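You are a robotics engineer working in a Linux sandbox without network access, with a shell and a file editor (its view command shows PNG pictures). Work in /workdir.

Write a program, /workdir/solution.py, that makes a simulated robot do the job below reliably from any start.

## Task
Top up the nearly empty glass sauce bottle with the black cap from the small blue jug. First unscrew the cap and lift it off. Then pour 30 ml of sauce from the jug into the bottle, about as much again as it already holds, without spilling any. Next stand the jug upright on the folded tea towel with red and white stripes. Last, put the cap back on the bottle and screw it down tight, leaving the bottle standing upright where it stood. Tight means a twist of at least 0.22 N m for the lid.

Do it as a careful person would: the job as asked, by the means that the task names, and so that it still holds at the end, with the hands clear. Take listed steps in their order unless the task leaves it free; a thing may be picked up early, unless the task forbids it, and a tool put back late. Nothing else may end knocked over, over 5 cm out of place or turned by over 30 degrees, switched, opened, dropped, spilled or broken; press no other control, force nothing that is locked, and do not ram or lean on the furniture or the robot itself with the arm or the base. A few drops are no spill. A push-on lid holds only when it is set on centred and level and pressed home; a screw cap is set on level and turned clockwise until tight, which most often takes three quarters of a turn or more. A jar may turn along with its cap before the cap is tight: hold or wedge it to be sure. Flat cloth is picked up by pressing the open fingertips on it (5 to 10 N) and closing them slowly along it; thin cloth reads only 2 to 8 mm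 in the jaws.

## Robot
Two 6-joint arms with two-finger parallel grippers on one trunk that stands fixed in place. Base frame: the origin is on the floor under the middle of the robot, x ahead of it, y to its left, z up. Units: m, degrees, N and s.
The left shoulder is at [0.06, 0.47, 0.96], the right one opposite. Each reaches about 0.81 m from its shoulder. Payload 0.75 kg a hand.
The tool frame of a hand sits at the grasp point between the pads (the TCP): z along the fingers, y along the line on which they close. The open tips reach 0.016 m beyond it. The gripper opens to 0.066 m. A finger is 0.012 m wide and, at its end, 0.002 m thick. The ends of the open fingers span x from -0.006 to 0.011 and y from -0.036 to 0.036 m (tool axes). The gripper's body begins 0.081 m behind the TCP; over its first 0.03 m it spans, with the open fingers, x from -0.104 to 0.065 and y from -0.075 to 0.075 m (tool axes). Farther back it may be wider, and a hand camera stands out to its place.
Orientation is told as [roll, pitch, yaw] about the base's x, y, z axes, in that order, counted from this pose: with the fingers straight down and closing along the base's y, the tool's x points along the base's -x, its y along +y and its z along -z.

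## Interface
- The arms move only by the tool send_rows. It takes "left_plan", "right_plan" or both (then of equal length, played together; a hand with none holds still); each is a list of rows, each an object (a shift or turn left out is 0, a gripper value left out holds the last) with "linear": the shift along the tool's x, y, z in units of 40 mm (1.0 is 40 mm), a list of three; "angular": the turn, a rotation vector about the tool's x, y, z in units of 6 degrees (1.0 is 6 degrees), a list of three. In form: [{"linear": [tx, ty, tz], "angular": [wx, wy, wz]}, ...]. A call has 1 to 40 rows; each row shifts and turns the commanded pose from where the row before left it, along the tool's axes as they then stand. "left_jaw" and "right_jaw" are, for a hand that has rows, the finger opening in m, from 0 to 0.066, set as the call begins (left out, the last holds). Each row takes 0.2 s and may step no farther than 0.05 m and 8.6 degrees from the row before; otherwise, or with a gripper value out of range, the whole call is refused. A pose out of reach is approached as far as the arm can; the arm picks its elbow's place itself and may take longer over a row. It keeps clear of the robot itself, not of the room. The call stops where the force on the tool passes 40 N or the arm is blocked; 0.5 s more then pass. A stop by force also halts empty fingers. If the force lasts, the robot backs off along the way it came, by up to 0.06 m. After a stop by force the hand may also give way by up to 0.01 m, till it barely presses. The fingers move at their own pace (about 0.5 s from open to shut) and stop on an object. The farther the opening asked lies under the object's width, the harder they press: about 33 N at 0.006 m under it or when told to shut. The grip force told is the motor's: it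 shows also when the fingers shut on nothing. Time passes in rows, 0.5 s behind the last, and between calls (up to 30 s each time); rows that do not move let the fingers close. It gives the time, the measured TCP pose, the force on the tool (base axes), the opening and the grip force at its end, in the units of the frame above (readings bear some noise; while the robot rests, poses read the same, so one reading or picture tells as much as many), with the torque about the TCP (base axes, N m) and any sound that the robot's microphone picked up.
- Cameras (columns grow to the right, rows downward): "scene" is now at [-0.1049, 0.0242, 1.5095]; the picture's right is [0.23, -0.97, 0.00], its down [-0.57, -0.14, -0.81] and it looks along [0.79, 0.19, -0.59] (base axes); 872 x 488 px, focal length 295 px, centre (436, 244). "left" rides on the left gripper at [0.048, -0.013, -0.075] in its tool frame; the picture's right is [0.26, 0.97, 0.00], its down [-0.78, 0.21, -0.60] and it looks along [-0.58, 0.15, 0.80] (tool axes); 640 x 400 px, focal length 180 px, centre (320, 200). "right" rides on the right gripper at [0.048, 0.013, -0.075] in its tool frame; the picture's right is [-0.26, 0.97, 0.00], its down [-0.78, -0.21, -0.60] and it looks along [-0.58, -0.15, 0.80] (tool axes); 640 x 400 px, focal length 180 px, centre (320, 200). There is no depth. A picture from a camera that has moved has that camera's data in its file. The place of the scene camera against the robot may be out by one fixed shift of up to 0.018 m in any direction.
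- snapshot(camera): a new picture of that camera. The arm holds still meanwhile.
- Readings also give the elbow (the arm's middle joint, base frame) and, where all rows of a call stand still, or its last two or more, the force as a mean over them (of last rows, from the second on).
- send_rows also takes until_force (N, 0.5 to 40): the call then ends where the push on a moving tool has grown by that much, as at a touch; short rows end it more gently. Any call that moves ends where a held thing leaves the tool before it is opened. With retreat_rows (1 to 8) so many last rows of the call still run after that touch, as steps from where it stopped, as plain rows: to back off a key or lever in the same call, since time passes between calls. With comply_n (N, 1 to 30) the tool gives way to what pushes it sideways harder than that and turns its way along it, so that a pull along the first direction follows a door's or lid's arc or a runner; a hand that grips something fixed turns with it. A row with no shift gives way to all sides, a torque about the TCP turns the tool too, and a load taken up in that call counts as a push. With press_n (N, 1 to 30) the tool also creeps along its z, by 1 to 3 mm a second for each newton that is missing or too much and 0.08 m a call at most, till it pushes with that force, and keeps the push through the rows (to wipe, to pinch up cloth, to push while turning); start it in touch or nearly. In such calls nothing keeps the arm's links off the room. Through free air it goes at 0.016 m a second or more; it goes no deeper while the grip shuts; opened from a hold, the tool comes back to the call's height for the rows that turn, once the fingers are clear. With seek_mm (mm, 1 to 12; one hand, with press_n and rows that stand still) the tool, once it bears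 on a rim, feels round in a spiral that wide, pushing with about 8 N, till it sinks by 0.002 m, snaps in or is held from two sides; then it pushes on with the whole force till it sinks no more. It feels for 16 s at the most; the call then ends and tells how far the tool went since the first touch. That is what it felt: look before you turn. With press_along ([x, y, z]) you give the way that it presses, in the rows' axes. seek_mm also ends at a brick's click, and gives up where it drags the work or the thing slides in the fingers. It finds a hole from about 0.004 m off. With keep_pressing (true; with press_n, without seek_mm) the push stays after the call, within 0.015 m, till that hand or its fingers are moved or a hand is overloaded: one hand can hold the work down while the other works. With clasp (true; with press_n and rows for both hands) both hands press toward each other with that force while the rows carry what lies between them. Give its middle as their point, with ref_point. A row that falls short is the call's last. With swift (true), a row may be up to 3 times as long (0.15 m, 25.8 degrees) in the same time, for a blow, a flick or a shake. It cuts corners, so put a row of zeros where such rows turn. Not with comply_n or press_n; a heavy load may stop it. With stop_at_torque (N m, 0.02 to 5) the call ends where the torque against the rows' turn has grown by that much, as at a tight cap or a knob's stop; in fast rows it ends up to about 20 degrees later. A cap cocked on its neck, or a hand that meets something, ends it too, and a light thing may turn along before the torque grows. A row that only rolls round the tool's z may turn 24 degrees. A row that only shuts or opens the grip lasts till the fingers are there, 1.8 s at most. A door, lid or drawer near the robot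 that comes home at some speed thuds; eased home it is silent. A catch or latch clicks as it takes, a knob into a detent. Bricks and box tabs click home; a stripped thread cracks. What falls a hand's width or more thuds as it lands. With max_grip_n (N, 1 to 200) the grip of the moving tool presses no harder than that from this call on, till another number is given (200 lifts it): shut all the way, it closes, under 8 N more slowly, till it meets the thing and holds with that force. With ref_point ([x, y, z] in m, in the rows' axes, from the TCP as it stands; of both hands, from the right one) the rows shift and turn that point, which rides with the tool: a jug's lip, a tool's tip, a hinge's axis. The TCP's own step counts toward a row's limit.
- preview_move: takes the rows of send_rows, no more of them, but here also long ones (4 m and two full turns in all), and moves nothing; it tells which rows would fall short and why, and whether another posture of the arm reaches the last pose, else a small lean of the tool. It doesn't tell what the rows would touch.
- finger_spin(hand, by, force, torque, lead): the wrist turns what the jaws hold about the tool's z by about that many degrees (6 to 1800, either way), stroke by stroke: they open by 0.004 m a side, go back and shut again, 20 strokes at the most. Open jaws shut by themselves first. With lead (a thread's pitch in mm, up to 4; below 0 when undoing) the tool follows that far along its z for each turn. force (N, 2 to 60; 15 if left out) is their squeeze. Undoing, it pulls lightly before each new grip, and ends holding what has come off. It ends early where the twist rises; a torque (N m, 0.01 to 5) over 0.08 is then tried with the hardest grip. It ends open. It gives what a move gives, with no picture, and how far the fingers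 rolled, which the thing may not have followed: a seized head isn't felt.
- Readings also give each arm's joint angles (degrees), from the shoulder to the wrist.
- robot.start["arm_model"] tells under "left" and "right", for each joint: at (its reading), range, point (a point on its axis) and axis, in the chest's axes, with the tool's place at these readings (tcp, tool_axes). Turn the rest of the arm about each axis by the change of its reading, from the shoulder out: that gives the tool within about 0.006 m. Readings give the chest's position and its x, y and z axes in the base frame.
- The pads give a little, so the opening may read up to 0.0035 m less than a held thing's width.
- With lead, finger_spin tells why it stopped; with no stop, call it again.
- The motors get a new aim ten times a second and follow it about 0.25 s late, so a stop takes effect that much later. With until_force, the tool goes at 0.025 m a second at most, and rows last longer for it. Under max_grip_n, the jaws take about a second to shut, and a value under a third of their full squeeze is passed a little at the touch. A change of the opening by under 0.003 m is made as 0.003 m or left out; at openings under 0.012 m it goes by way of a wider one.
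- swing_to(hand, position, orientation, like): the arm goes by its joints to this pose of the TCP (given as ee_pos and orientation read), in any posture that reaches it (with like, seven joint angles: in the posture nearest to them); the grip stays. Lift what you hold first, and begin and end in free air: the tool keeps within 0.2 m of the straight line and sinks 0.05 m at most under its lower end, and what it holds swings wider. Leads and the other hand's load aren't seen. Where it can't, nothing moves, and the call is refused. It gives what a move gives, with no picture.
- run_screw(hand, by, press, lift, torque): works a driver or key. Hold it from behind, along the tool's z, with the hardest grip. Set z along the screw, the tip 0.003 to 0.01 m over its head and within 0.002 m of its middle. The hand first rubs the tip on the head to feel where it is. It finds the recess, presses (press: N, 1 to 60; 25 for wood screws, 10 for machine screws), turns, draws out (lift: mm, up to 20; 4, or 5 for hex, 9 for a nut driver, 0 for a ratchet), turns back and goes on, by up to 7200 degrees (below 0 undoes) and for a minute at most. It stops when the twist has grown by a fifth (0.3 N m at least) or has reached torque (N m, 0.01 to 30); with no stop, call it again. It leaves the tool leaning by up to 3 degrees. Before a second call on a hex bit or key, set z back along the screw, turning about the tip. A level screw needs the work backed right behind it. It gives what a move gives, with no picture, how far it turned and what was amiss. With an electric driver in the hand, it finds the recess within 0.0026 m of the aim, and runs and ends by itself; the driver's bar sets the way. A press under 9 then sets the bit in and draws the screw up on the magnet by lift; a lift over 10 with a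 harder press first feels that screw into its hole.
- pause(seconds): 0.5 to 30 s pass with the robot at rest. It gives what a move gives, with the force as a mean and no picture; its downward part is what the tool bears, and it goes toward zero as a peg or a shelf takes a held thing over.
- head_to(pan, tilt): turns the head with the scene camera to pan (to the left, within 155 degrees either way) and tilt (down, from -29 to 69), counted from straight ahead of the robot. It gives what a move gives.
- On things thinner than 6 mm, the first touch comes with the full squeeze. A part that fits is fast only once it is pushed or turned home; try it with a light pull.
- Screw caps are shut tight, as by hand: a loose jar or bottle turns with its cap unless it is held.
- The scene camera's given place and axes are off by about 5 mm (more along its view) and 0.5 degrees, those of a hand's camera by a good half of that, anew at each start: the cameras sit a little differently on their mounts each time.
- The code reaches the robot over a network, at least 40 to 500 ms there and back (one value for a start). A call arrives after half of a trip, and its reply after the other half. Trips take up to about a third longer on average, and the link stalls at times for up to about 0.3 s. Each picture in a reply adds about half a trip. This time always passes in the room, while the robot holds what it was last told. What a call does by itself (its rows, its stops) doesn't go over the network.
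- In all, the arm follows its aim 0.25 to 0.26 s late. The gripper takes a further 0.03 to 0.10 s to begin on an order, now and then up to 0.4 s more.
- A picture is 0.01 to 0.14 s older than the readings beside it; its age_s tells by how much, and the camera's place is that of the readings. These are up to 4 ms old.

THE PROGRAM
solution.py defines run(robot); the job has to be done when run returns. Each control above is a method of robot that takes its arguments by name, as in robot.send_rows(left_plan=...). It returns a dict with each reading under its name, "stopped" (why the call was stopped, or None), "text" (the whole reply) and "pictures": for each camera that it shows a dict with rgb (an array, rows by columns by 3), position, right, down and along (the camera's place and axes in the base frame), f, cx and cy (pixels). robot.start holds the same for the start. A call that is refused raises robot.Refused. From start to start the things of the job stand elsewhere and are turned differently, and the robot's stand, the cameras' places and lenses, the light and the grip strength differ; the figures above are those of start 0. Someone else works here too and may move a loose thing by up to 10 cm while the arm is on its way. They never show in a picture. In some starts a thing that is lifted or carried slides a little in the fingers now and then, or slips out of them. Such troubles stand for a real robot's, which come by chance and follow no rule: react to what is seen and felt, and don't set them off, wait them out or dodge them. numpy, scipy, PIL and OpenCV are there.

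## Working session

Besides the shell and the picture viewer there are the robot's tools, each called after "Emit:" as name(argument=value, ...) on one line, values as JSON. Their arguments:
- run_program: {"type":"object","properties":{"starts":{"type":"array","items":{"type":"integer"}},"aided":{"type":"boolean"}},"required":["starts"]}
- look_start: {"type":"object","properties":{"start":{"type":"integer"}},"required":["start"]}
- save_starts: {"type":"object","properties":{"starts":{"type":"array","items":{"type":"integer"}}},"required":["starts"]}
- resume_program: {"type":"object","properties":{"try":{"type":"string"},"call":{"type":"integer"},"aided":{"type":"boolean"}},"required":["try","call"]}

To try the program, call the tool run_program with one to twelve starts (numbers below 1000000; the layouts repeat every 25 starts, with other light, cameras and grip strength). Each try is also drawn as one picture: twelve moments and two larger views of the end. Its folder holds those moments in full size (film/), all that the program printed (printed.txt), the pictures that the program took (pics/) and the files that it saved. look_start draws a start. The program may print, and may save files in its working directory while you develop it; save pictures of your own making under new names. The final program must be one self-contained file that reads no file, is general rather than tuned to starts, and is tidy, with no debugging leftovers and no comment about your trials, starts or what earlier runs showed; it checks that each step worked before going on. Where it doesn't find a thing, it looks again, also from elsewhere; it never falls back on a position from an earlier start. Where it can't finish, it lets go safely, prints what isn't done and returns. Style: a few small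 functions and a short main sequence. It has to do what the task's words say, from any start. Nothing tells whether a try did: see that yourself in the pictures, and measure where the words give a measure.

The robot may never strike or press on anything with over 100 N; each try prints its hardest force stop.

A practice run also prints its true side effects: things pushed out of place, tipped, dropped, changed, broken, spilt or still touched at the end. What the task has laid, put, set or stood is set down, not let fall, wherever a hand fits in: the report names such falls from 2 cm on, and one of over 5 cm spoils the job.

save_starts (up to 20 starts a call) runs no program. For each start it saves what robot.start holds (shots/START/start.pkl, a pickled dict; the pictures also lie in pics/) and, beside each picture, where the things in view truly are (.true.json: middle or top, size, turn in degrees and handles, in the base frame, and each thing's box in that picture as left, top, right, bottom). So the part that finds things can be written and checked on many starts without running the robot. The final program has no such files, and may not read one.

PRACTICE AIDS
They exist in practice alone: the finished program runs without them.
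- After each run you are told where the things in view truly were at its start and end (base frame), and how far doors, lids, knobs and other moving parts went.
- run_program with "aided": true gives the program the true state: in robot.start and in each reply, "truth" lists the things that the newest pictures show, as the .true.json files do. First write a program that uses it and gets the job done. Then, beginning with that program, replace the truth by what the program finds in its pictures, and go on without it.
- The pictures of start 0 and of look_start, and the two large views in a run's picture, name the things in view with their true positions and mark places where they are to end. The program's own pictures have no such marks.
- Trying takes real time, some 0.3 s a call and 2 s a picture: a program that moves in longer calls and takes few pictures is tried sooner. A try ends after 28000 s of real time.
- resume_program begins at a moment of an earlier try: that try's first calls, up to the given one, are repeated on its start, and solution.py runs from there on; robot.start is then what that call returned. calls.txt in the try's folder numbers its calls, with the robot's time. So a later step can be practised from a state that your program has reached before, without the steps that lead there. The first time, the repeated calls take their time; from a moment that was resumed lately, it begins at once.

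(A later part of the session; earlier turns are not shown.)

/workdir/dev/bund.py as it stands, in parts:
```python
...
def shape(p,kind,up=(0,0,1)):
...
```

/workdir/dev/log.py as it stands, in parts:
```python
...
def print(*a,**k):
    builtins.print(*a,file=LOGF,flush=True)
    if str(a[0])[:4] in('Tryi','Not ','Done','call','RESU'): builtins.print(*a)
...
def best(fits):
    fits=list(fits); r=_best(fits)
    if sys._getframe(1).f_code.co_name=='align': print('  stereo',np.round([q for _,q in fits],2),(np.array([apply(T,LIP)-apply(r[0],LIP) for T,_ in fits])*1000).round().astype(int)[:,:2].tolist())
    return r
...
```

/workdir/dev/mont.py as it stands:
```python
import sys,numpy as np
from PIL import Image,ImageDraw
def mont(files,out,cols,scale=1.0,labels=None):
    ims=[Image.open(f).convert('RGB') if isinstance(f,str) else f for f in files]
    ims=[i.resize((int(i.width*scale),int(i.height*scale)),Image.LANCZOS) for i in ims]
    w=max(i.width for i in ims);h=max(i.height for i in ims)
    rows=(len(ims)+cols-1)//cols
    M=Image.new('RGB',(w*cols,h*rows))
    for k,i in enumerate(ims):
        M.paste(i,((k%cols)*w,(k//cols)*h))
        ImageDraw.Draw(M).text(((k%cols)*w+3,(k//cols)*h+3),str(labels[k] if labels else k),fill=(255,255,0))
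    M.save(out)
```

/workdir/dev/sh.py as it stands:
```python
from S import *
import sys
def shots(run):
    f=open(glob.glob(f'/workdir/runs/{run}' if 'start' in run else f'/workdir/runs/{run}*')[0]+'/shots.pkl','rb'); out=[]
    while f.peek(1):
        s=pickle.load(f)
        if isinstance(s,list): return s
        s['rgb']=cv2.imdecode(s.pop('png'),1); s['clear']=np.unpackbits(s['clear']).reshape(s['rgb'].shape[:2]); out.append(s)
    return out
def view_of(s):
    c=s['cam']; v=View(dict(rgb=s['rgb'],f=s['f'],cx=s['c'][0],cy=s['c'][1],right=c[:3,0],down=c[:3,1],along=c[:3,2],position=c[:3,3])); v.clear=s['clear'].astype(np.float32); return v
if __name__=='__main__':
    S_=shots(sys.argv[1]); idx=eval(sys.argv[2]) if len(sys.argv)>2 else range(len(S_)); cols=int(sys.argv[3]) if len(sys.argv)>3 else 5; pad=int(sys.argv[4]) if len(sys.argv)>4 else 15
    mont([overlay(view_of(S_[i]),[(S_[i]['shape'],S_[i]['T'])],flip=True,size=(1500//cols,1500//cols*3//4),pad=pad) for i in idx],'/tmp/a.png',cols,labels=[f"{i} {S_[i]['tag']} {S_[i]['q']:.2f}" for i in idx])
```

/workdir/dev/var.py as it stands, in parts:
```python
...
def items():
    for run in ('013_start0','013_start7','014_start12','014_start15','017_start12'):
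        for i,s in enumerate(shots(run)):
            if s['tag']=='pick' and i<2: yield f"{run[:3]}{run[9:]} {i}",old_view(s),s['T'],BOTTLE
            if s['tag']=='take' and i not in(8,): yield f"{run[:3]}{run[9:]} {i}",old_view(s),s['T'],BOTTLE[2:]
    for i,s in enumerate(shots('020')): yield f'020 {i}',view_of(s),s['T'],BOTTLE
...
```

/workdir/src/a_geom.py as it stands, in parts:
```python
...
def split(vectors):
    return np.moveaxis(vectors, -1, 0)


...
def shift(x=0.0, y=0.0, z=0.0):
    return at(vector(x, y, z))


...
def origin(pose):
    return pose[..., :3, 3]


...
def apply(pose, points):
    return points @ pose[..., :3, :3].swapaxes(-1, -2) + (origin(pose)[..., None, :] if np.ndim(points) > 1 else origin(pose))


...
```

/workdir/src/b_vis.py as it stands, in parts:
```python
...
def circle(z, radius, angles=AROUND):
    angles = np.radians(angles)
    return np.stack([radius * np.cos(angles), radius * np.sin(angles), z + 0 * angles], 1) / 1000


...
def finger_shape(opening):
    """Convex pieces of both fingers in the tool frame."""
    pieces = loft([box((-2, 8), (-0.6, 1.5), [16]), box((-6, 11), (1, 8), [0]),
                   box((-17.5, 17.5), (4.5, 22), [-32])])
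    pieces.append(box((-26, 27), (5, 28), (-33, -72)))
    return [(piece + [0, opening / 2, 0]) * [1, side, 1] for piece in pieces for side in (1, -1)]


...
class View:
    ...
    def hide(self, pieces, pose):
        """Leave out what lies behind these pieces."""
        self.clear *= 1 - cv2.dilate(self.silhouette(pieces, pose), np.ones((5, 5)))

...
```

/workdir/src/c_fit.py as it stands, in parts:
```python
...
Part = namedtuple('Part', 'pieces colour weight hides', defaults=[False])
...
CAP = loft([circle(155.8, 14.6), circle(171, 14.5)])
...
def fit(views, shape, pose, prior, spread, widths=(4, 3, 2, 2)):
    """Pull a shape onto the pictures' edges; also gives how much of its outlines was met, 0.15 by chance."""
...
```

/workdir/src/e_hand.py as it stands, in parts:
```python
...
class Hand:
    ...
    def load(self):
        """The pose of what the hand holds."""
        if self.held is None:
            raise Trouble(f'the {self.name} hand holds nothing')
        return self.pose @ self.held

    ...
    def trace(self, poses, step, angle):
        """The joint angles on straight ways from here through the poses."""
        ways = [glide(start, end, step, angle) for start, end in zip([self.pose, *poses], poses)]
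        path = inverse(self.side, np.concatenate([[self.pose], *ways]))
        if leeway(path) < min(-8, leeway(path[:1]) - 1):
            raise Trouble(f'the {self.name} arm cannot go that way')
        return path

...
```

View /tmp/a.png

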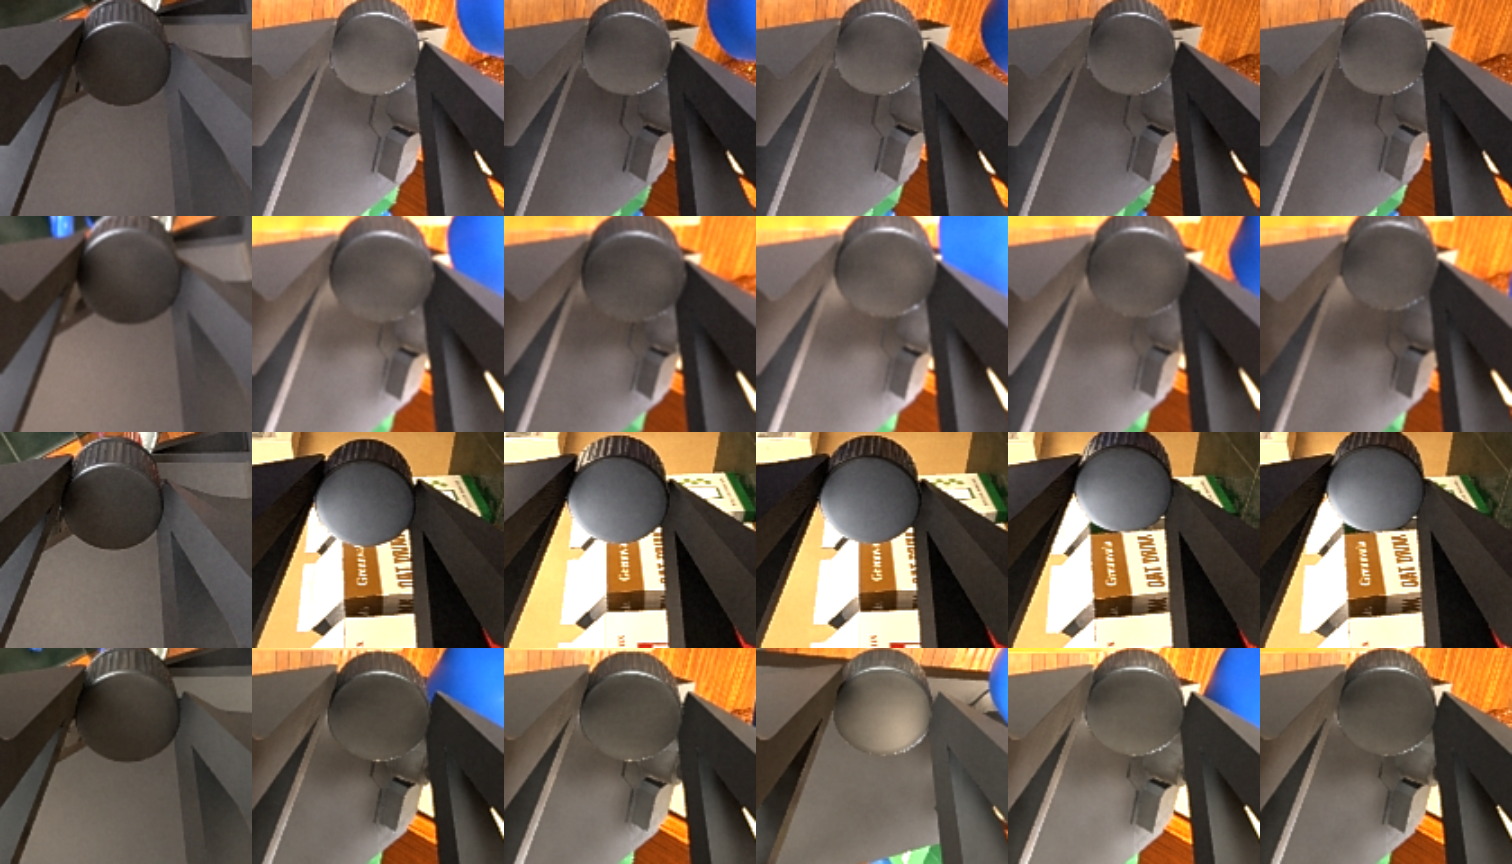

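```bash
cd /workdir/dev; for s in 10 39 12 47 7 6 3; do python3 - <<EOF
import pickle,numpy as np
T=pickle.load(open('/workdir/runs/032_start$s/trace.pkl','rb')); last=None; w=0; print('==',$s)
for t in T:
    w=t.get('left_grip_width',w); clock=t.get('clock',0) or clock
    l=[x for x in t.get('truth') or [] if x['name']=='lid' and x['centre'][0]<.78]
    if l and t['name']=='snapshot' and t['args']['camera']=='left' and abs(w-.0283)<.001:
        if last is None: print(l[0])
        b=l[0].get('box') or l[0].get('boxes')
        if str(b)!=last: print(t['n'],round(clock),t['who'].split('/')[1],b,end=' | '); last=str(b)
print()
EOF
done 2>&1 | cut -c1-1500
```

```text
== 10
Traceback (most recent call last):
  File "<stdin>", line 4, in <module>
NameError: name 'clock' is not defined
== 39
Traceback (most recent call last):
  File "<stdin>", line 4, in <module>
NameError: name 'clock' is not defined
== 12
Traceback (most recent call last):
  File "<stdin>", line 4, in <module>
NameError: name 'clock' is not defined
== 47
Traceback (most recent call last):
  File "<stdin>", line 4, in <module>
NameError: name 'clock' is not defined
== 7
Traceback (most recent call last):
  File "<stdin>", line 4, in <module>
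NameError: name 'clock' is not defined
== 6
Traceback (most recent call last):
  File "<stdin>", line 4, in <module>
NameError: name 'clock' is not defined
== 3
Traceback (most recent call last):
  File "<stdin>", line 4, in <module>
NameError: name 'clock' is not defined
```

```bash
cd /workdir/dev; cat > k10.py <<'EOF'
import pickle,sys,numpy as np
for s in sys.argv[1:]:
    T=pickle.load(open(f'/workdir/runs/{s}/trace.pkl','rb')); last=None; w=0; clock=0; print('==',s)
    for t in T:
        w=t.get('left_grip_width',w); clock=t.get('clock',0) or clock
        l=[x for x in t.get('truth') or [] if x['name']=='lid' and x['centre'][0]<.78]
        if l and t['name']=='snapshot' and t['args']['camera']=='left' and abs(w-.0283)<.001:
            b=[v for k,v in l[0].items() if 'box' in k] or l[0]
            if str(b)!=last: print(t['n'],round(clock),t['who'].split('/')[1],b,end=' | '); last=str(b)
    print()
EOF
python3 k10.py 032_start{10,39,12,47,7,6,3} | cut -c1-1200
```

```text
== 032_start10
91 268 grip_cap {'name': 'lid', 'centre': [0.246, 0.11, 1.206], 'size': [0.03, 0.03, 0.016], 'yaw': -8.0, 'tilt': 29, 'foot_top_z': [1.189, 1.223]} | 137 410 approach {'name': 'lid', 'centre': [0.295, -0.041, 1.129], 'size': [0.03, 0.03, 0.016], 'yaw': 26.0, 'tilt': 29, 'foot_top_z': [1.114, 1.145]} | 142 429 align {'name': 'lid', 'centre': [0.268, -0.033, 1.064], 'size': [0.03, 0.03, 0.016], 'yaw': 20.0, 'tilt': 52, 'foot_top_z': [1.045, 1.083]} | 145 436 align {'name': 'lid', 'centre': [0.283, -0.032, 1.124], 'size': [0.03, 0.03, 0.016], 'yaw': 26.0, 'tilt': 28, 'foot_top_z': [1.108, 1.139]} | 148 448 align {'name': 'lid', 'centre': [0.283, -0.032, 1.126], 'size': [0.03, 0.03, 0.016], 'yaw': 26.0, 'tilt': 28, 'foot_top_z': [1.11, 1.142]} | 150 452 align {'name': 'lid', 'centre':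 [0.272, -0.031, 1.053], 'size': [0.03, 0.03, 0.016], 'yaw': 21.0, 'tilt': 51, 'foot_top_z': [1.033, 1.072]} | 151 452 trickle {'name': 'lid', 'centre': [0.271, -0.031, 1.053], 'size': [0.03, 0.03, 0.016], 'yaw': 21.0, 'tilt': 51, 'foot_top_z': [1.034, 1.072]} | 154 460 trickle {'name': 'lid', 'centre': [0.271, -0.031, 1.053], 'size': [0.03, 0.03, 0.016], 'yaw': 21.0, 'tilt': 51, 'foot_top_z': [1.034, 1.07
== 032_start39
87 311 grip_cap {'name': 'lid', 'centre': [0.274, 0.092, 1.202], 'size': [0.03, 0.03, 0.016], 'yaw': -57.0, 'tilt': 27, 'foot_top_z': [1.186, 1.217]} | 136 488 approach {'name': 'lid', 'centre': [0.268, 0.016, 1.144], 'size': [0.03, 0.03, 0.016], 'yaw': -16.0, 'tilt': 33, 'foot_top_z': [1.126, 1.162]} | 141 508 align {'name': 'lid', 'centre': [0.29, 0.015, 1.076], 'size': [0.03, 0.03, 0.016], 'yaw': -9.0, 'tilt': 53, 'foot_top_z': [1.054, 1.097]} | 144 516 align {'name': 'lid', 'centre': [0.304, -0.003, 1.136], 'size': [0.03, 0.03, 0.016], 'yaw': -17.0, 'tilt': 31, 'foot_top_z': [1.119, 1.154]} | 149 530 align {'name': 'lid', 'centre': [0.295, 0.012, 1.065], 'size': [0.03, 0.03, 0.016], 'yaw': -8.0, 'tilt': 52, 'foot_top_z': [1.044, 1.086]} | 150 530 trickle {'name': 'lid', 'centre': [0.295, 0.012, 1.066], 'size': [0.03, 0.03, 0.016], 'yaw': -8.0, 'tilt': 52, 'foot_top_z': [1.044, 1.087]} | 153 539 trickle {'name': 'lid', 'centre': [0.295, 0.012, 1.067], 'size': [0.03, 0.03, 0.016], 'yaw': -8.0, 'tilt': 52, 'foot_top_z': [1.045, 1.088]} | 156 544 trickle {'name': 'lid', 'centre': [0.295, 0.012, 1.067], 'size': [0.03, 0.03, 0.016], 'yaw': -8.0, 'tilt': 52, 'foot_top_z': [1.046, 1.08
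== 032_start12
72 223 grip_cap {'name': 'lid', 'centre': [0.254, 0.118, 1.187], 'size': [0.03, 0.03, 0.016], 'yaw': -6.0, 'tilt': 31, 'foot_top_z': [1.17, 1.205]} | 113 363 approach {'name': 'lid', 'centre': [0.48, 0.0, 1.176], 'size': [0.03, 0.03, 0.016], 'yaw': -169.0, 'tilt': 64, 'foot_top_z': [1.155, 1.196]} | 119 384 align {'name': 'lid', 'centre': [0.473, 0.034, 1.08], 'size': [0.03, 0.03, 0.016], 'yaw': -173.0, 'tilt': 83, 'foot_top_z': [1.061, 1.099]} | 121 389 align {'name': 'lid', 'centre': [0.465, -0.003, 1.167], 'size': [0.03, 0.03, 0.016], 'yaw': -168.0, 'tilt': 60, 'foot_top_z': [1.147, 1.188]} | 125 407 align {'name': 'lid', 'centre': [0.465, -0.003, 1.168], 'size': [0.03, 0.03, 0.016], 'yaw': -169.0, 'tilt': 60, 'foot_top_z': [1.148, 1.188]} | 127 412 align {'name': 'lid', 'centre': [0.468, 0.037, 1.084], 'size': [0.03, 0.03, 0.016], 'yaw': -174.0, 'tilt': 84, 'foot_top_z': [1.065, 1.102]} | 128 412 trickle {'name': 'lid', 'centre': [0.468, 0.037, 1.084], 'size': [0.03, 0.03, 0.016], 'yaw': -174.0, 'tilt': 84, 'foot_top_z': [1.066, 1.102]} | 132 425 trickle {'name': 'lid', 'centre': [0.468, 0.038, 1.084], 'size': [0.03, 0.03, 0.016], 'yaw': -174.0, 'tilt': 84, 'foot_top_z': [1.066
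== 032_start47
140 499 grip_cap {'name': 'lid', 'centre': [0.256, 0.115, 1.192], 'size': [0.03, 0.03, 0.016], 'yaw': -3.0, 'tilt': 31, 'foot_top_z': [1.174, 1.209]} | 188 665 approach {'name': 'lid', 'centre': [0.274, -0.007, 1.133], 'size': [0.03, 0.03, 0.016], 'yaw': 26.0, 'tilt': 30, 'foot_top_z': [1.117, 1.149]} | 193 684 align {'name': 'lid', 'centre': [0.281, 0.005, 1.07], 'size': [0.03, 0.03, 0.016], 'yaw': 23.0, 'tilt': 53, 'foot_top_z': [1.051, 1.089]} | 195 689 align {'name': 'lid', 'centre': [0.264, -0.008, 1.139], 'size': [0.03, 0.03, 0.016], 'yaw': 26.0, 'tilt': 30, 'foot_top_z': [1.123, 1.154]} | 197 697 align {'name': 'lid', 'centre': [0.264, -0.008, 1.139], 'size': [0.03, 0.03, 0.016], 'yaw': 26.0, 'tilt': 30, 'foot_top_z': [1.123, 1.155]} | 199 702 align {'name': 'lid', 'centre': [0.281, 0.003, 1.072], 'size': [0.03, 0.03, 0.016], 'yaw': 23.0, 'tilt': 53, 'foot_top_z': [1.053, 1.091]} | 208 722 trickle {'name': 'lid', 'centre': [0.281, 0.004, 1.072], 'size': [0.03, 0.03, 0.016], 'yaw': 23.0, 'tilt': 53, 'foot_top_z': [1.053, 1.091]} | 217 739 trickle {'name': 'lid', 'centre': [0.281, 0.004, 1.073], 'size': [0.03, 0.03, 0.016], 'yaw': 23.0, 'tilt': 53, 'foot_top_z': [1.054, 1.092]
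== 032_start7
74 222 grip_cap {'name': 'lid', 'centre': [0.262, 0.109, 1.197], 'size': [0.03, 0.03, 0.016], 'yaw': 4.0, 'tilt': 28, 'foot_top_z': [1.18, 1.213]} | 120 375 approach {'name': 'lid', 'centre': [0.271, 0.06, 1.132], 'size': [0.03, 0.03, 0.016], 'yaw': 38.0, 'tilt': 28, 'foot_top_z': [1.115, 1.148]} | 125 393 align {'name': 'lid', 'centre': [0.257, 0.069, 1.065], 'size': [0.03, 0.03, 0.016], 'yaw': 30.0, 'tilt': 51, 'foot_top_z': [1.045, 1.086]} | 127 398 align {'name': 'lid', 'centre': [0.276, 0.065, 1.138], 'size': [0.03, 0.03, 0.016], 'yaw': 39.0, 'tilt': 28, 'foot_top_z': [1.122, 1.154]} | 129 407 align {'name': 'lid', 'centre': [0.276, 0.065, 1.139], 'size': [0.03, 0.03, 0.016], 'yaw': 39.0, 'tilt': 28, 'foot_top_z': [1.122, 1.155]} | 131 412 align {'name': 'lid', 'centre': [0.256, 0.07, 1.066], 'size': [0.03, 0.03, 0.016], 'yaw': 30.0, 'tilt': 51, 'foot_top_z': [1.045, 1.086]} | 132 412 trickle {'name': 'lid', 'centre': [0.256, 0.07, 1.066], 'size': [0.03, 0.03, 0.016], 'yaw': 30.0, 'tilt': 51, 'foot_top_z': [1.046, 1.087]} | 136 422 trickle {'name': 'lid', 'centre': [0.256, 0.069, 1.067], 'size': [0.03, 0.03, 0.016], 'yaw': 30.0, 'tilt': 51, 'foot_top_z': [1.046, 1.087]} | 142 
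== 032_start6
69 215 grip_cap {'name': 'lid', 'centre': [0.264, 0.106, 1.194], 'size': [0.03, 0.03, 0.016], 'yaw': 153.0, 'tilt': 27, 'foot_top_z': [1.178, 1.211]} | 148 450 approach {'name': 'lid', 'centre': [0.383, -0.017, 1.19], 'size': [0.03, 0.03, 0.016], 'yaw': 17.0, 'tilt': 66, 'foot_top_z': [1.171, 1.209]} | 154 471 align {'name': 'lid', 'centre': [0.379, 0.019, 1.071], 'size': [0.03, 0.03, 0.016], 'yaw': 18.0, 'tilt': 80, 'foot_top_z': [1.053, 1.089]} | 156 479 align {'name': 'lid', 'centre': [0.385, -0.026, 1.193], 'size': [0.03, 0.03, 0.016], 'yaw': 17.0, 'tilt': 68, 'foot_top_z': [1.173, 1.212]} | 161 495 align {'name': 'lid', 'centre': [0.39, -0.02, 1.178], 'size': [0.03, 0.03, 0.016], 'yaw': 16.0, 'tilt': 63, 'foot_top_z': [1.159, 1.197]} | 163 499 align {'name': 'lid', 'centre': [0.38, 0.018, 1.068], 'size': [0.03, 0.03, 0.016], 'yaw': 17.0, 'tilt': 79, 'foot_top_z': [1.05, 1.086]} | 164 499 trickle {'name': 'lid', 'centre': [0.38, 0.018, 1.069], 'size': [0.03, 0.03, 0.016], 'yaw': 17.0, 'tilt': 79, 'foot_top_z': [1.051, 1.087]} | 168 511 trickle {'name': 'lid', 'centre': [0.38, 0.018, 1.069], 'size': [0.03, 0.03, 0.016], 'yaw': 17.0, 'tilt': 79, 'foot_top_z': [1.051, 1.088]} | 17
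== 032_start3
77 249 grip_cap {'name': 'lid', 'centre': [0.254, 0.123, 1.183], 'size': [0.03, 0.03, 0.016], 'yaw': -146.0, 'tilt': 32, 'foot_top_z': [1.168, 1.199]} | 121 415 approach {'name': 'lid', 'centre': [0.401, -0.011, 1.18], 'size': [0.03, 0.03, 0.016], 'yaw': 34.0, 'tilt': 61, 'foot_top_z': [1.159, 1.201]} | 126 435 align {'name': 'lid', 'centre': [0.385, 0.02, 1.08], 'size': [0.03, 0.03, 0.016], 'yaw': 6.0, 'tilt': 80, 'foot_top_z': [1.059, 1.101]} | 128 445 align {'name': 'lid', 'centre': [0.379, -0.005, 1.184], 'size': [0.03, 0.03, 0.016], 'yaw': 34.0, 'tilt': 59, 'foot_top_z': [1.163, 1.205]} | 132 468 align {'name': 'lid', 'centre': [0.385, 0.017, 1.083], 'size': [0.03, 0.03, 0.016], 'yaw': 7.0, 'tilt': 79, 'foot_top_z': [1.062, 1.104]} | 133 468 trickle {'name': 'lid', 'centre': [0.384, 0.017, 1.083], 'size': [0.03, 0.03, 0.016], 'yaw': 7.0, 'tilt': 79, 'foot_top_z': [1.062, 1.104]} | 174 569 trickle {'name': 'lid', 'centre': [0.384, 0.017, 1.083], 'size': [0.03, 0.03, 0.016], 'yaw': 8.0, 'tilt': 79, 'foot_top_z': [1.062, 1.104]} | 219 687 approach {'name': 'lid', 'centre': [0.411, -0.012, 1.164], 'size': [0.03, 0.03, 0.016], 'yaw': 35.0, 'tilt': 61, 'foot_top_z': [1.143, 1.185]} 
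```

```bash
cd /workdir/dev; export OMP_NUM_THREADS=1 OPENBLAS_NUM_THREADS=1; cat S.py; cat > k11.py <<'EOF'
from sh import *
LID=[Part([circle(15.2,14.4)],None,.7,True),Part([p-[0,0,.1558] for p in CAP],'black',1)]
for r in sys.argv[1:]:
    st=pickle.load(open(f'../runs/{r}/states.pkl','rb'))
    if 'stand_bottle' not in st: continue
    n0,d,_=st['stand_bottle']; eye,held=d['left']['eye'],d['left']['held']; T={t['n']:t for t in pickle.load(open(f'../runs/{r}/trace.pkl','rb'))}
    S_=[s for s in shots(r) if s['rgb'].shape[0]==400 and abs(s['readings']['left_grip_width']-.0283)<.001 and T[s['n']]['args']['camera']=='left']; S_=list({s['n']:s for s in S_}.values())
    print('==',r,origin(held)*1000); pose=held; last=None
    for s in S_:
        v=view_of(s); v.pose=eye; v.centre=np.array([320.,200.]) if 0 else v.centre; v.clear[:]=1; v.hide(finger_shape(.0283),np.eye(4))
        pose,q=best(fit([v],LID,shift(z=dz)@pose,pose,[.004,.0005,.004,1,1,1]) for dz in(0,.003))
        p=origin(pose)*1000; clock=[T[n]['clock'] for n in range(s['n'],0,-1) if 'clock' in T[n]][0]
        if last is None or np.abs(p-last).max()>.6: print(s['n'],round(clock),p.round(1)[[0,2]],round(q,2),end=' | '); last=p
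    print()
EOF
python3 k11.py 032_start{10,39,12,47,7,6,3} 031_start{0,1,10,12,16,3,5} | cut -c1-1200
```

```text
import os,json,pickle,glob
from PIL import Image,ImageDraw
for _f in ('a_geom','b_vis','c_fit','d_scene','e_hand','f_plan','g_job'):
    if os.path.exists(f'/workdir/src/{_f}.py'): exec(compile(open(f'/workdir/src/{_f}.py').read(),f'/workdir/src/{_f}.py','exec'))
from mont import mont
np.set_printoptions(suppress=True,linewidth=200,precision=4)
def load(f):
    d=json.load(open(f[:-4]+'.json')); d['rgb']=np.array(Image.open(f).convert('RGB')); return d
def rpy(o,p): return shift(*p)@turn(z=o[2])@turn(y=o[1])@turn(x=o[0])@turn(y=180)
NOM={1:put(turn(-31.14,-23.99,72.45),np.array([.0482,-.0128,-.0747])),-1:put(turn(-25.67,-33.38,100.81),np.array([.0482,.0128,-.0747]))}
def tool_of(pic,side): return View(pic).pose@inv(NOM[side])
def truth(s):
    t=json.load(open(f'/workdir/shots/{s}/pics/000_scene.true.json'))['things']; g=lambda n:[x for x in t if x['name']==n][0]
    b,j,w=g('hot sauce bottle'),g('cream jug'),g('folded tea towel')
    return dict(bottle=shift(*b['centre'][:2],.915)@turn(z=b['yaw']-90),jug=shift(*j['centre'][:2],.915)@turn(z=j['yaw']+180)@shift(.018),towel=shift(*w['centre'][:2],.932)@turn(z=w['yaw']))
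def overlay(view,items,k=3,pad=25,gamma=.7,flip=False,size=None):
    U=[view.project(P) for sh,T in items for _,P,_ in outlines(view,[Part(*p) for p in sh],T,2.5)]; A=np.vstack(U)
    h,w=view.rgb.shape[:2]; lo=np.clip(A.min(0)-pad,0,[w-20,h-20]).astype(int); hi=np.clip(A.max(0)+pad,20,[w,h]).astype(int)
    if size: k=min(size[0]/(hi-lo)[0],size[1]/(hi-lo)[1])
    im=Image.fromarray((255*(view.rgb/255)**gamma*(.75+.25*view.clear[...,None])).astype(np.uint8)).crop((*lo,*hi)).resize(tuple(((hi-lo)*k).astype(int)),Image.BICUBIC); d=ImageDraw.Draw(im)
    for i,u in enumerate(U):
        for x,y in (u-lo)*k: d.rectangle([x-.6,y-.6,x+.4,y+.4],fill=[(0,255,0),(255,0,255),(0,255,255),(255,255,0)][i%4])
    return im.rotate(180) if flip else im
== 032_start10 [ 1.0286 -0.6264 20.2078]
91 268 [ 1.1 20.3] 0.32 | 137 410 [ 2.  21.2] 0.38 | 148 448 [ 1.6 22.3] 0.39 | 151 452 [ 1.3 23. ] 0.42 | 164 473 [ 1.1 23.6] 0.42 | 180 497 [ 0.9 24.3] 0.42 | 192 516 [ 0.6 25.1] 0.42 | 201 531 [ 0.4 25.7] 0.41 | 
== 032_start39 [ 2.287  -0.1257 19.8239]
87 311 [ 2.5 19.6] 0.32 | 147 525 [ 2.8 20.2] 0.45 | 209 674 [ 3.3 21.7] 0.45 | 217 701 [ 3.  22.4] 0.42 | 281 873 [ 3.7 23.1] 0.33 | 287 894 [ 3.5 24.5] 0.33 | 
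== 032_start12 [ 0.3512 -0.1564 19.061 ]
72 223 [ 0.4 19. ] 0.36 | 113 363 [-0.3 19.8] 0.4 | 125 407 [-0.1 20.8] 0.48 | 209 588 [ 0.6 20.6] 0.44 | 221 644 [ 1.5 21. ] 0.48 | 290 806 [ 2.4 23.1] 0.39 | 296 833 [ 2.4 23.8] 0.43 | 301 864 [ 2.6 24.5] 0.48 | 304 873 [ 3.2 24.7] 0.51 | 
== 032_start47 [-0.4329 -0.0303 22.3008]
140 499 [-0.4 22.2] 0.31 | 193 684 [-1.1 23.1] 0.47 | 200 702 [-1.4 23.8] 0.45 | 265 862 [-0.8 25.4] 0.39 | 271 884 [-1.1 26.1] 0.48 | 294 981 [-1.6 26.8] 0.49 | 
== 032_start7 [ 0.7235 -0.392  20.8819]
74 222 [ 0.9 20.8] 0.34 | 125 393 [ 0.2 21.4] 0.39 | 173 484 [-0.3 22. ] 0.39 | 
== 032_start6 [ 2.4418  0.4198 20.4509]
69 215 [ 2.4 20.5] 0.26 | 154 471 [ 2.7 21.1] 0.42 | 163 499 [ 2.9 21.9] 0.38 | 164 499 [ 3.6 21.6] 0.33 | 
== 032_start3 [ 0.5335  0.1539 20.0284]
77 249 [ 0.8 19.9] 0.24 | 128 445 [ 1.5 19.2] 0.41 | 143 501 [ 2.2 19. ] 0.41 | 244 823 [ 2.8 18.9] 0.31 | 255 850 [ 2.9 19.5] 0.4 | 312 975 [ 2.3 20.1] 0.3 | /workdir/dev/k11.py:4: DeprecationWarning: Pickle, copy, and deepcopy support will be removed from itertools in Python 3.14.
  st=pickle.load(open(f'../runs/{r}/states.pkl','rb'))
```

```bash
cd /workdir/dev; export OMP_NUM_THREADS=1 OPENBLAS_NUM_THREADS=1; cat > k12.py <<'EOF'
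from k2 import *
np.set_printoptions(precision=0)
import glob
for r in sys.argv[1:]:
    T=pickle.load(open(f'../runs/{r}/trace.pkl','rb')); print('==',r,end=' '); last=None; home=None
    for t in T:
        l=[x for x in t.get('truth') or [] if x['name']=='lid' and x['centre'][0]<.78]
        if l and 'left_ee_pos' in t and abs(t['left_grip_width']-.0283)<.001:
            P=pose(t,'left'); d=apply(inv(P),np.array(l[0]['centre']))*1000; who=t['who'].split('/')
            if t['args'].get('left_jaw')==0 or last is not None and (norm(P-last)>.01) and (who[0] in('unscrew','screw_on') or P[1,3]>.46): print(t['n'],who[-3][:6] if len(who)>2 else who,round(d[2]),end=' | ')
            last=P
    print()
EOF
python3 k12.py 032_start{10,39,12,47,7,6,3,0,15,16,21,34} 031_start{0,1,10,12,14,16,17,18,21,24,3,5} 2>&1| cut -c1-420
```

```text
== 032_start10 90 grip 18 | 92 unscre 18 | 93 withdr 18 | 94 move 18 | 95 swing 20 | 96 swing 20 | 208 swing 24 | 
== 032_start39 86 grip 13 | 88 unscre 14 | 89 withdr 14 | 90 move 14 | 91 swing 14 | 92 swing 14 | 205 swing 14 | 277 swing 17 | 
== 032_start12 71 grip 13 | 73 unscre 13 | 74 withdr 14 | 75 move 13 | 76 swing 15 | 77 swing 14 | 206 swing 14 | 287 swing 18 | 364 swing 18 | 
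== 032_start47 139 grip 16 | 141 unscre 16 | 142 withdr 16 | 143 move 16 | 144 swing 16 | 145 swing 16 | 258 swing 17 | 279 swing 21 | 353 swing 21 | 
== 032_start7 73 grip 17 | 75 unscre 17 | 76 withdr 17 | 77 move 17 | 78 swing 14 | 79 swing 15 | 194 swing 15 | 270 swing 14 | 343 swing 15 | 
== 032_start6 68 grip 7 | 70 unscre 7 | 71 withdr 7 | 72 move 7 | 73 swing 10 | 74 swing 10 | 226 swing 10 | 
== 032_start3 76 grip 16 | 78 unscre 16 | 79 withdr 16 | 80 move 16 | 81 swing 14 | 82 swing 14 | 216 swing 13 | 230 swing 14 | 328 swing 14 | 
== 032_start0 67 grip 13 | 69 unscre 13 | 70 withdr 13 | 71 move 14 | 72 swing 13 | 73 swing 13 | 
== 032_start15 77 grip 12 | 79 unscre 12 | 80 withdr 12 | 81 move 12 | 82 swing 11 | 83 swing 11 | 
== 032_start16 102 grip 5 | 104 unscre 5 | 105 withdr 5 | 106 move 5 | 107 swing 7 | 108 swing 7 | 
== 032_start21 75 grip 14 | 77 unscre 14 | 78 withdr 14 | 79 move 14 | 80 swing 12 | 81 swing 12 | 
== 032_start34 76 grip 20 | 78 unscre 21 | 79 withdr 20 | 80 move 21 | 81 swing 18 | 82 swing 17 | 
== 031_start0 45 grip 14 | 47 unscre 14 | 48 withdr 14 | 49 move 14 | 50 swing 14 | 51 swing 14 | 89 swing 12 | 94 move 13 | 95 move 12 | 97 move 13 | 98 move 13 | 99 move 12 | 100 move 13 | 102 move 13 | 105 feel 13 | 106 feel 14 | 107 relax 13 | 122 grip 15 | 124 twist 15 | 125 twist 16 | 126 twist 15 | 
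== 031_start1 38 grip 9 | 40 unscre 9 | 41 withdr 12 | 42 move 12 | 43 swing 11 | 44 swing 11 | 81 swing 13 | 85 move 13 | 86 move 13 | 87 move 13 | 88 move 13 | 90 move 13 | 92 move 13 | 94 move 13 | 97 move 13 | 98 feel 13 | 99 feel 11 | 115 grip 15 | 117 twist 15 | 118 twist 14 | 119 twist 15 | 
== 031_start10 38 grip 18 | 40 unscre 18 | 41 withdr 18 | 42 move 18 | 43 swing 16 | 44 swing 15 | 80 swing 18 | 85 move 18 | 86 move 18 | 87 move 18 | 88 move 18 | 90 move 18 | 92 move 18 | 93 move 18 | 94 move 19 | 95 move 19 | 97 move 18 | 98 feel 19 | 99 feel 18 | 113 grip 14 | 115 twist 14 | 116 twist 13 | 117 twist 13 | 
== 031_start12 41 grip 14 | 43 unscre 13 | 44 withdr 13 | 45 move 13 | 46 swing 15 | 47 swing 14 | 84 swing 12 | 90 move 12 | 91 move 12 | 93 move 12 | 94 move 12 | 95 move 12 | 96 move 11 | 98 move 12 | 99 move 11 | 100 move 12 | 101 move 11 | 103 move 12 | 104 move 12 | 105 move 11 | 106 feel 12 | 107 feel 13 | 122 grip 13 | 124 twist 13 | 125 twist 12 | 126 twist 12 | 
== 031_start14 47 grip 13 | 49 unscre 13 | 50 withdr 13 | 51 move 13 | 52 swing 12 | 53 swing 13 | 90 swing 14 | 94 move 14 | 95 move 14 | 97 move 14 | 99 move 14 | 101 move 14 | 103 move 15 | 105 feel 14 | 106 feel 13 | 123 grip 12 | 125 twist 12 | 126 twist 12 | 127 twist 12 | 
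== 031_start16 44 grip 12 | 46 unscre 11 | 47 withdr 12 | 48 move 12 | 49 swing 12 | 50 swing 12 | 85 swing 11 | 90 move 11 | 91 move 11 | 93 move 12 | 95 move 12 | 97 move 12 | 98 move 11 | 99 feel 12 | 100 feel 12 | 114 grip 13 | 116 twist 12 | 117 twist 13 | 118 twist 13 | 
== 031_start17 40 grip 15 | 42 unscre 16 | 43 withdr 15 | 44 move 16 | 45 swing 15 | 46 swing 15 | 86 swing 14 | 90 move 14 | 91 move 13 | 93 move 13 | 95 move 13 | 96 move 13 | 98 move 13 | 99 move 13 | 102 move 13 | 103 move 13 | 104 move 13 | 105 feel 13 | 106 feel 15 | 107 withdr 15 | 108 move 15 | 110 move 13 | 111 move 14 | 113 move 13 | 114 move 14 | 116 move 13 | 120 move 13 | 121 move 13 | 122 feel 13 | 123 
== 031_start18 44 grip 15 | 46 unscre 15 | 47 withdr 14 | 48 move 14 | 49 swing 17 | 50 swing 16 | 89 swing 14 | 94 move 13 | 95 move 13 | 97 move 12 | 99 move 13 | 104 move 13 | 105 feel 13 | 106 feel 14 | 107 withdr 14 | 108 move 14 | 110 move 13 | 111 move 13 | 113 move 13 | 114 move 12 | 116 move 13 | 119 feel 13 | 120 feel 15 | 121 withdr 15 | 122 move 15 | 124 move 13 | 125 move 13 | 127 move 13 | 129 move 13 |
== 031_start21 46 grip 12 | 48 unscre 13 | 49 withdr 13 | 50 move 13 | 51 swing 11 | 52 swing 10 | 84 swing 15 | 90 move 15 | 91 move 15 | 93 move 15 | 94 move 16 | 95 move 15 | 96 move 15 | 98 move 15 | 99 move 15 | 100 move 16 | 101 move 15 | 103 move 15 | 104 move 15 | 105 move 15 | 106 move 15 | 107 feel 16 | 108 feel 12 | 127 grip 14 | 129 twist 15 | 130 twist 14 | 131 twist 15 | 
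== 031_start24 43 grip 15 | 45 unscre 16 | 46 withdr 16 | 47 swing 16 | 48 swing 16 | 80 swing 17 | 84 move 17 | 85 move 16 | 87 move 16 | 89 move 16 | 91 move 16 | 92 move 16 | 93 move 16 | 94 move 16 | 95 feel 16 | 96 feel 16 | 97 withdr 16 | 98 move 17 | 100 move 16 | 102 move 17 | 103 move 16 | 104 move 16 | 105 move 17 | 107 move 17 | 111 move 16 | 112 move 17 | 113 feel 16 | 114 feel 16 | 130 grip 12 | 132 twis
== 031_start3 60 grip 19 | 62 unscre 18 | 63 withdr 19 | 64 move 19 | 65 swing 17 | 66 swing 17 | 100 swing 20 | 105 move 19 | 106 move 19 | 108 move 20 | 109 move 19 | 111 move 19 | 113 move 20 | 114 feel 19 | 115 feel 19 | 131 grip 19 | 133 twist 19 | 134 twist 19 | 135 twist 20 | 
== 031_start5 45 grip 14 | 47 unscre 14 | 48 withdr 14 | 49 move 14 | 50 swing 7 | 51 swing 6 | 86 swing 16 | 90 move 16 | 91 move 16 | 93 move 17 | 94 move 17 | 96 move 17 | 97 move 16 | 98 move 16 | 99 move 16 | 101 move 16 | 102 move 16 | 103 move 16 | 104 move 17 | 105 feel 17 | 106 feel 14 | 122 grip 24 | 124 twist 25 | 125 twist 25 | 126 twist 25 | 
```

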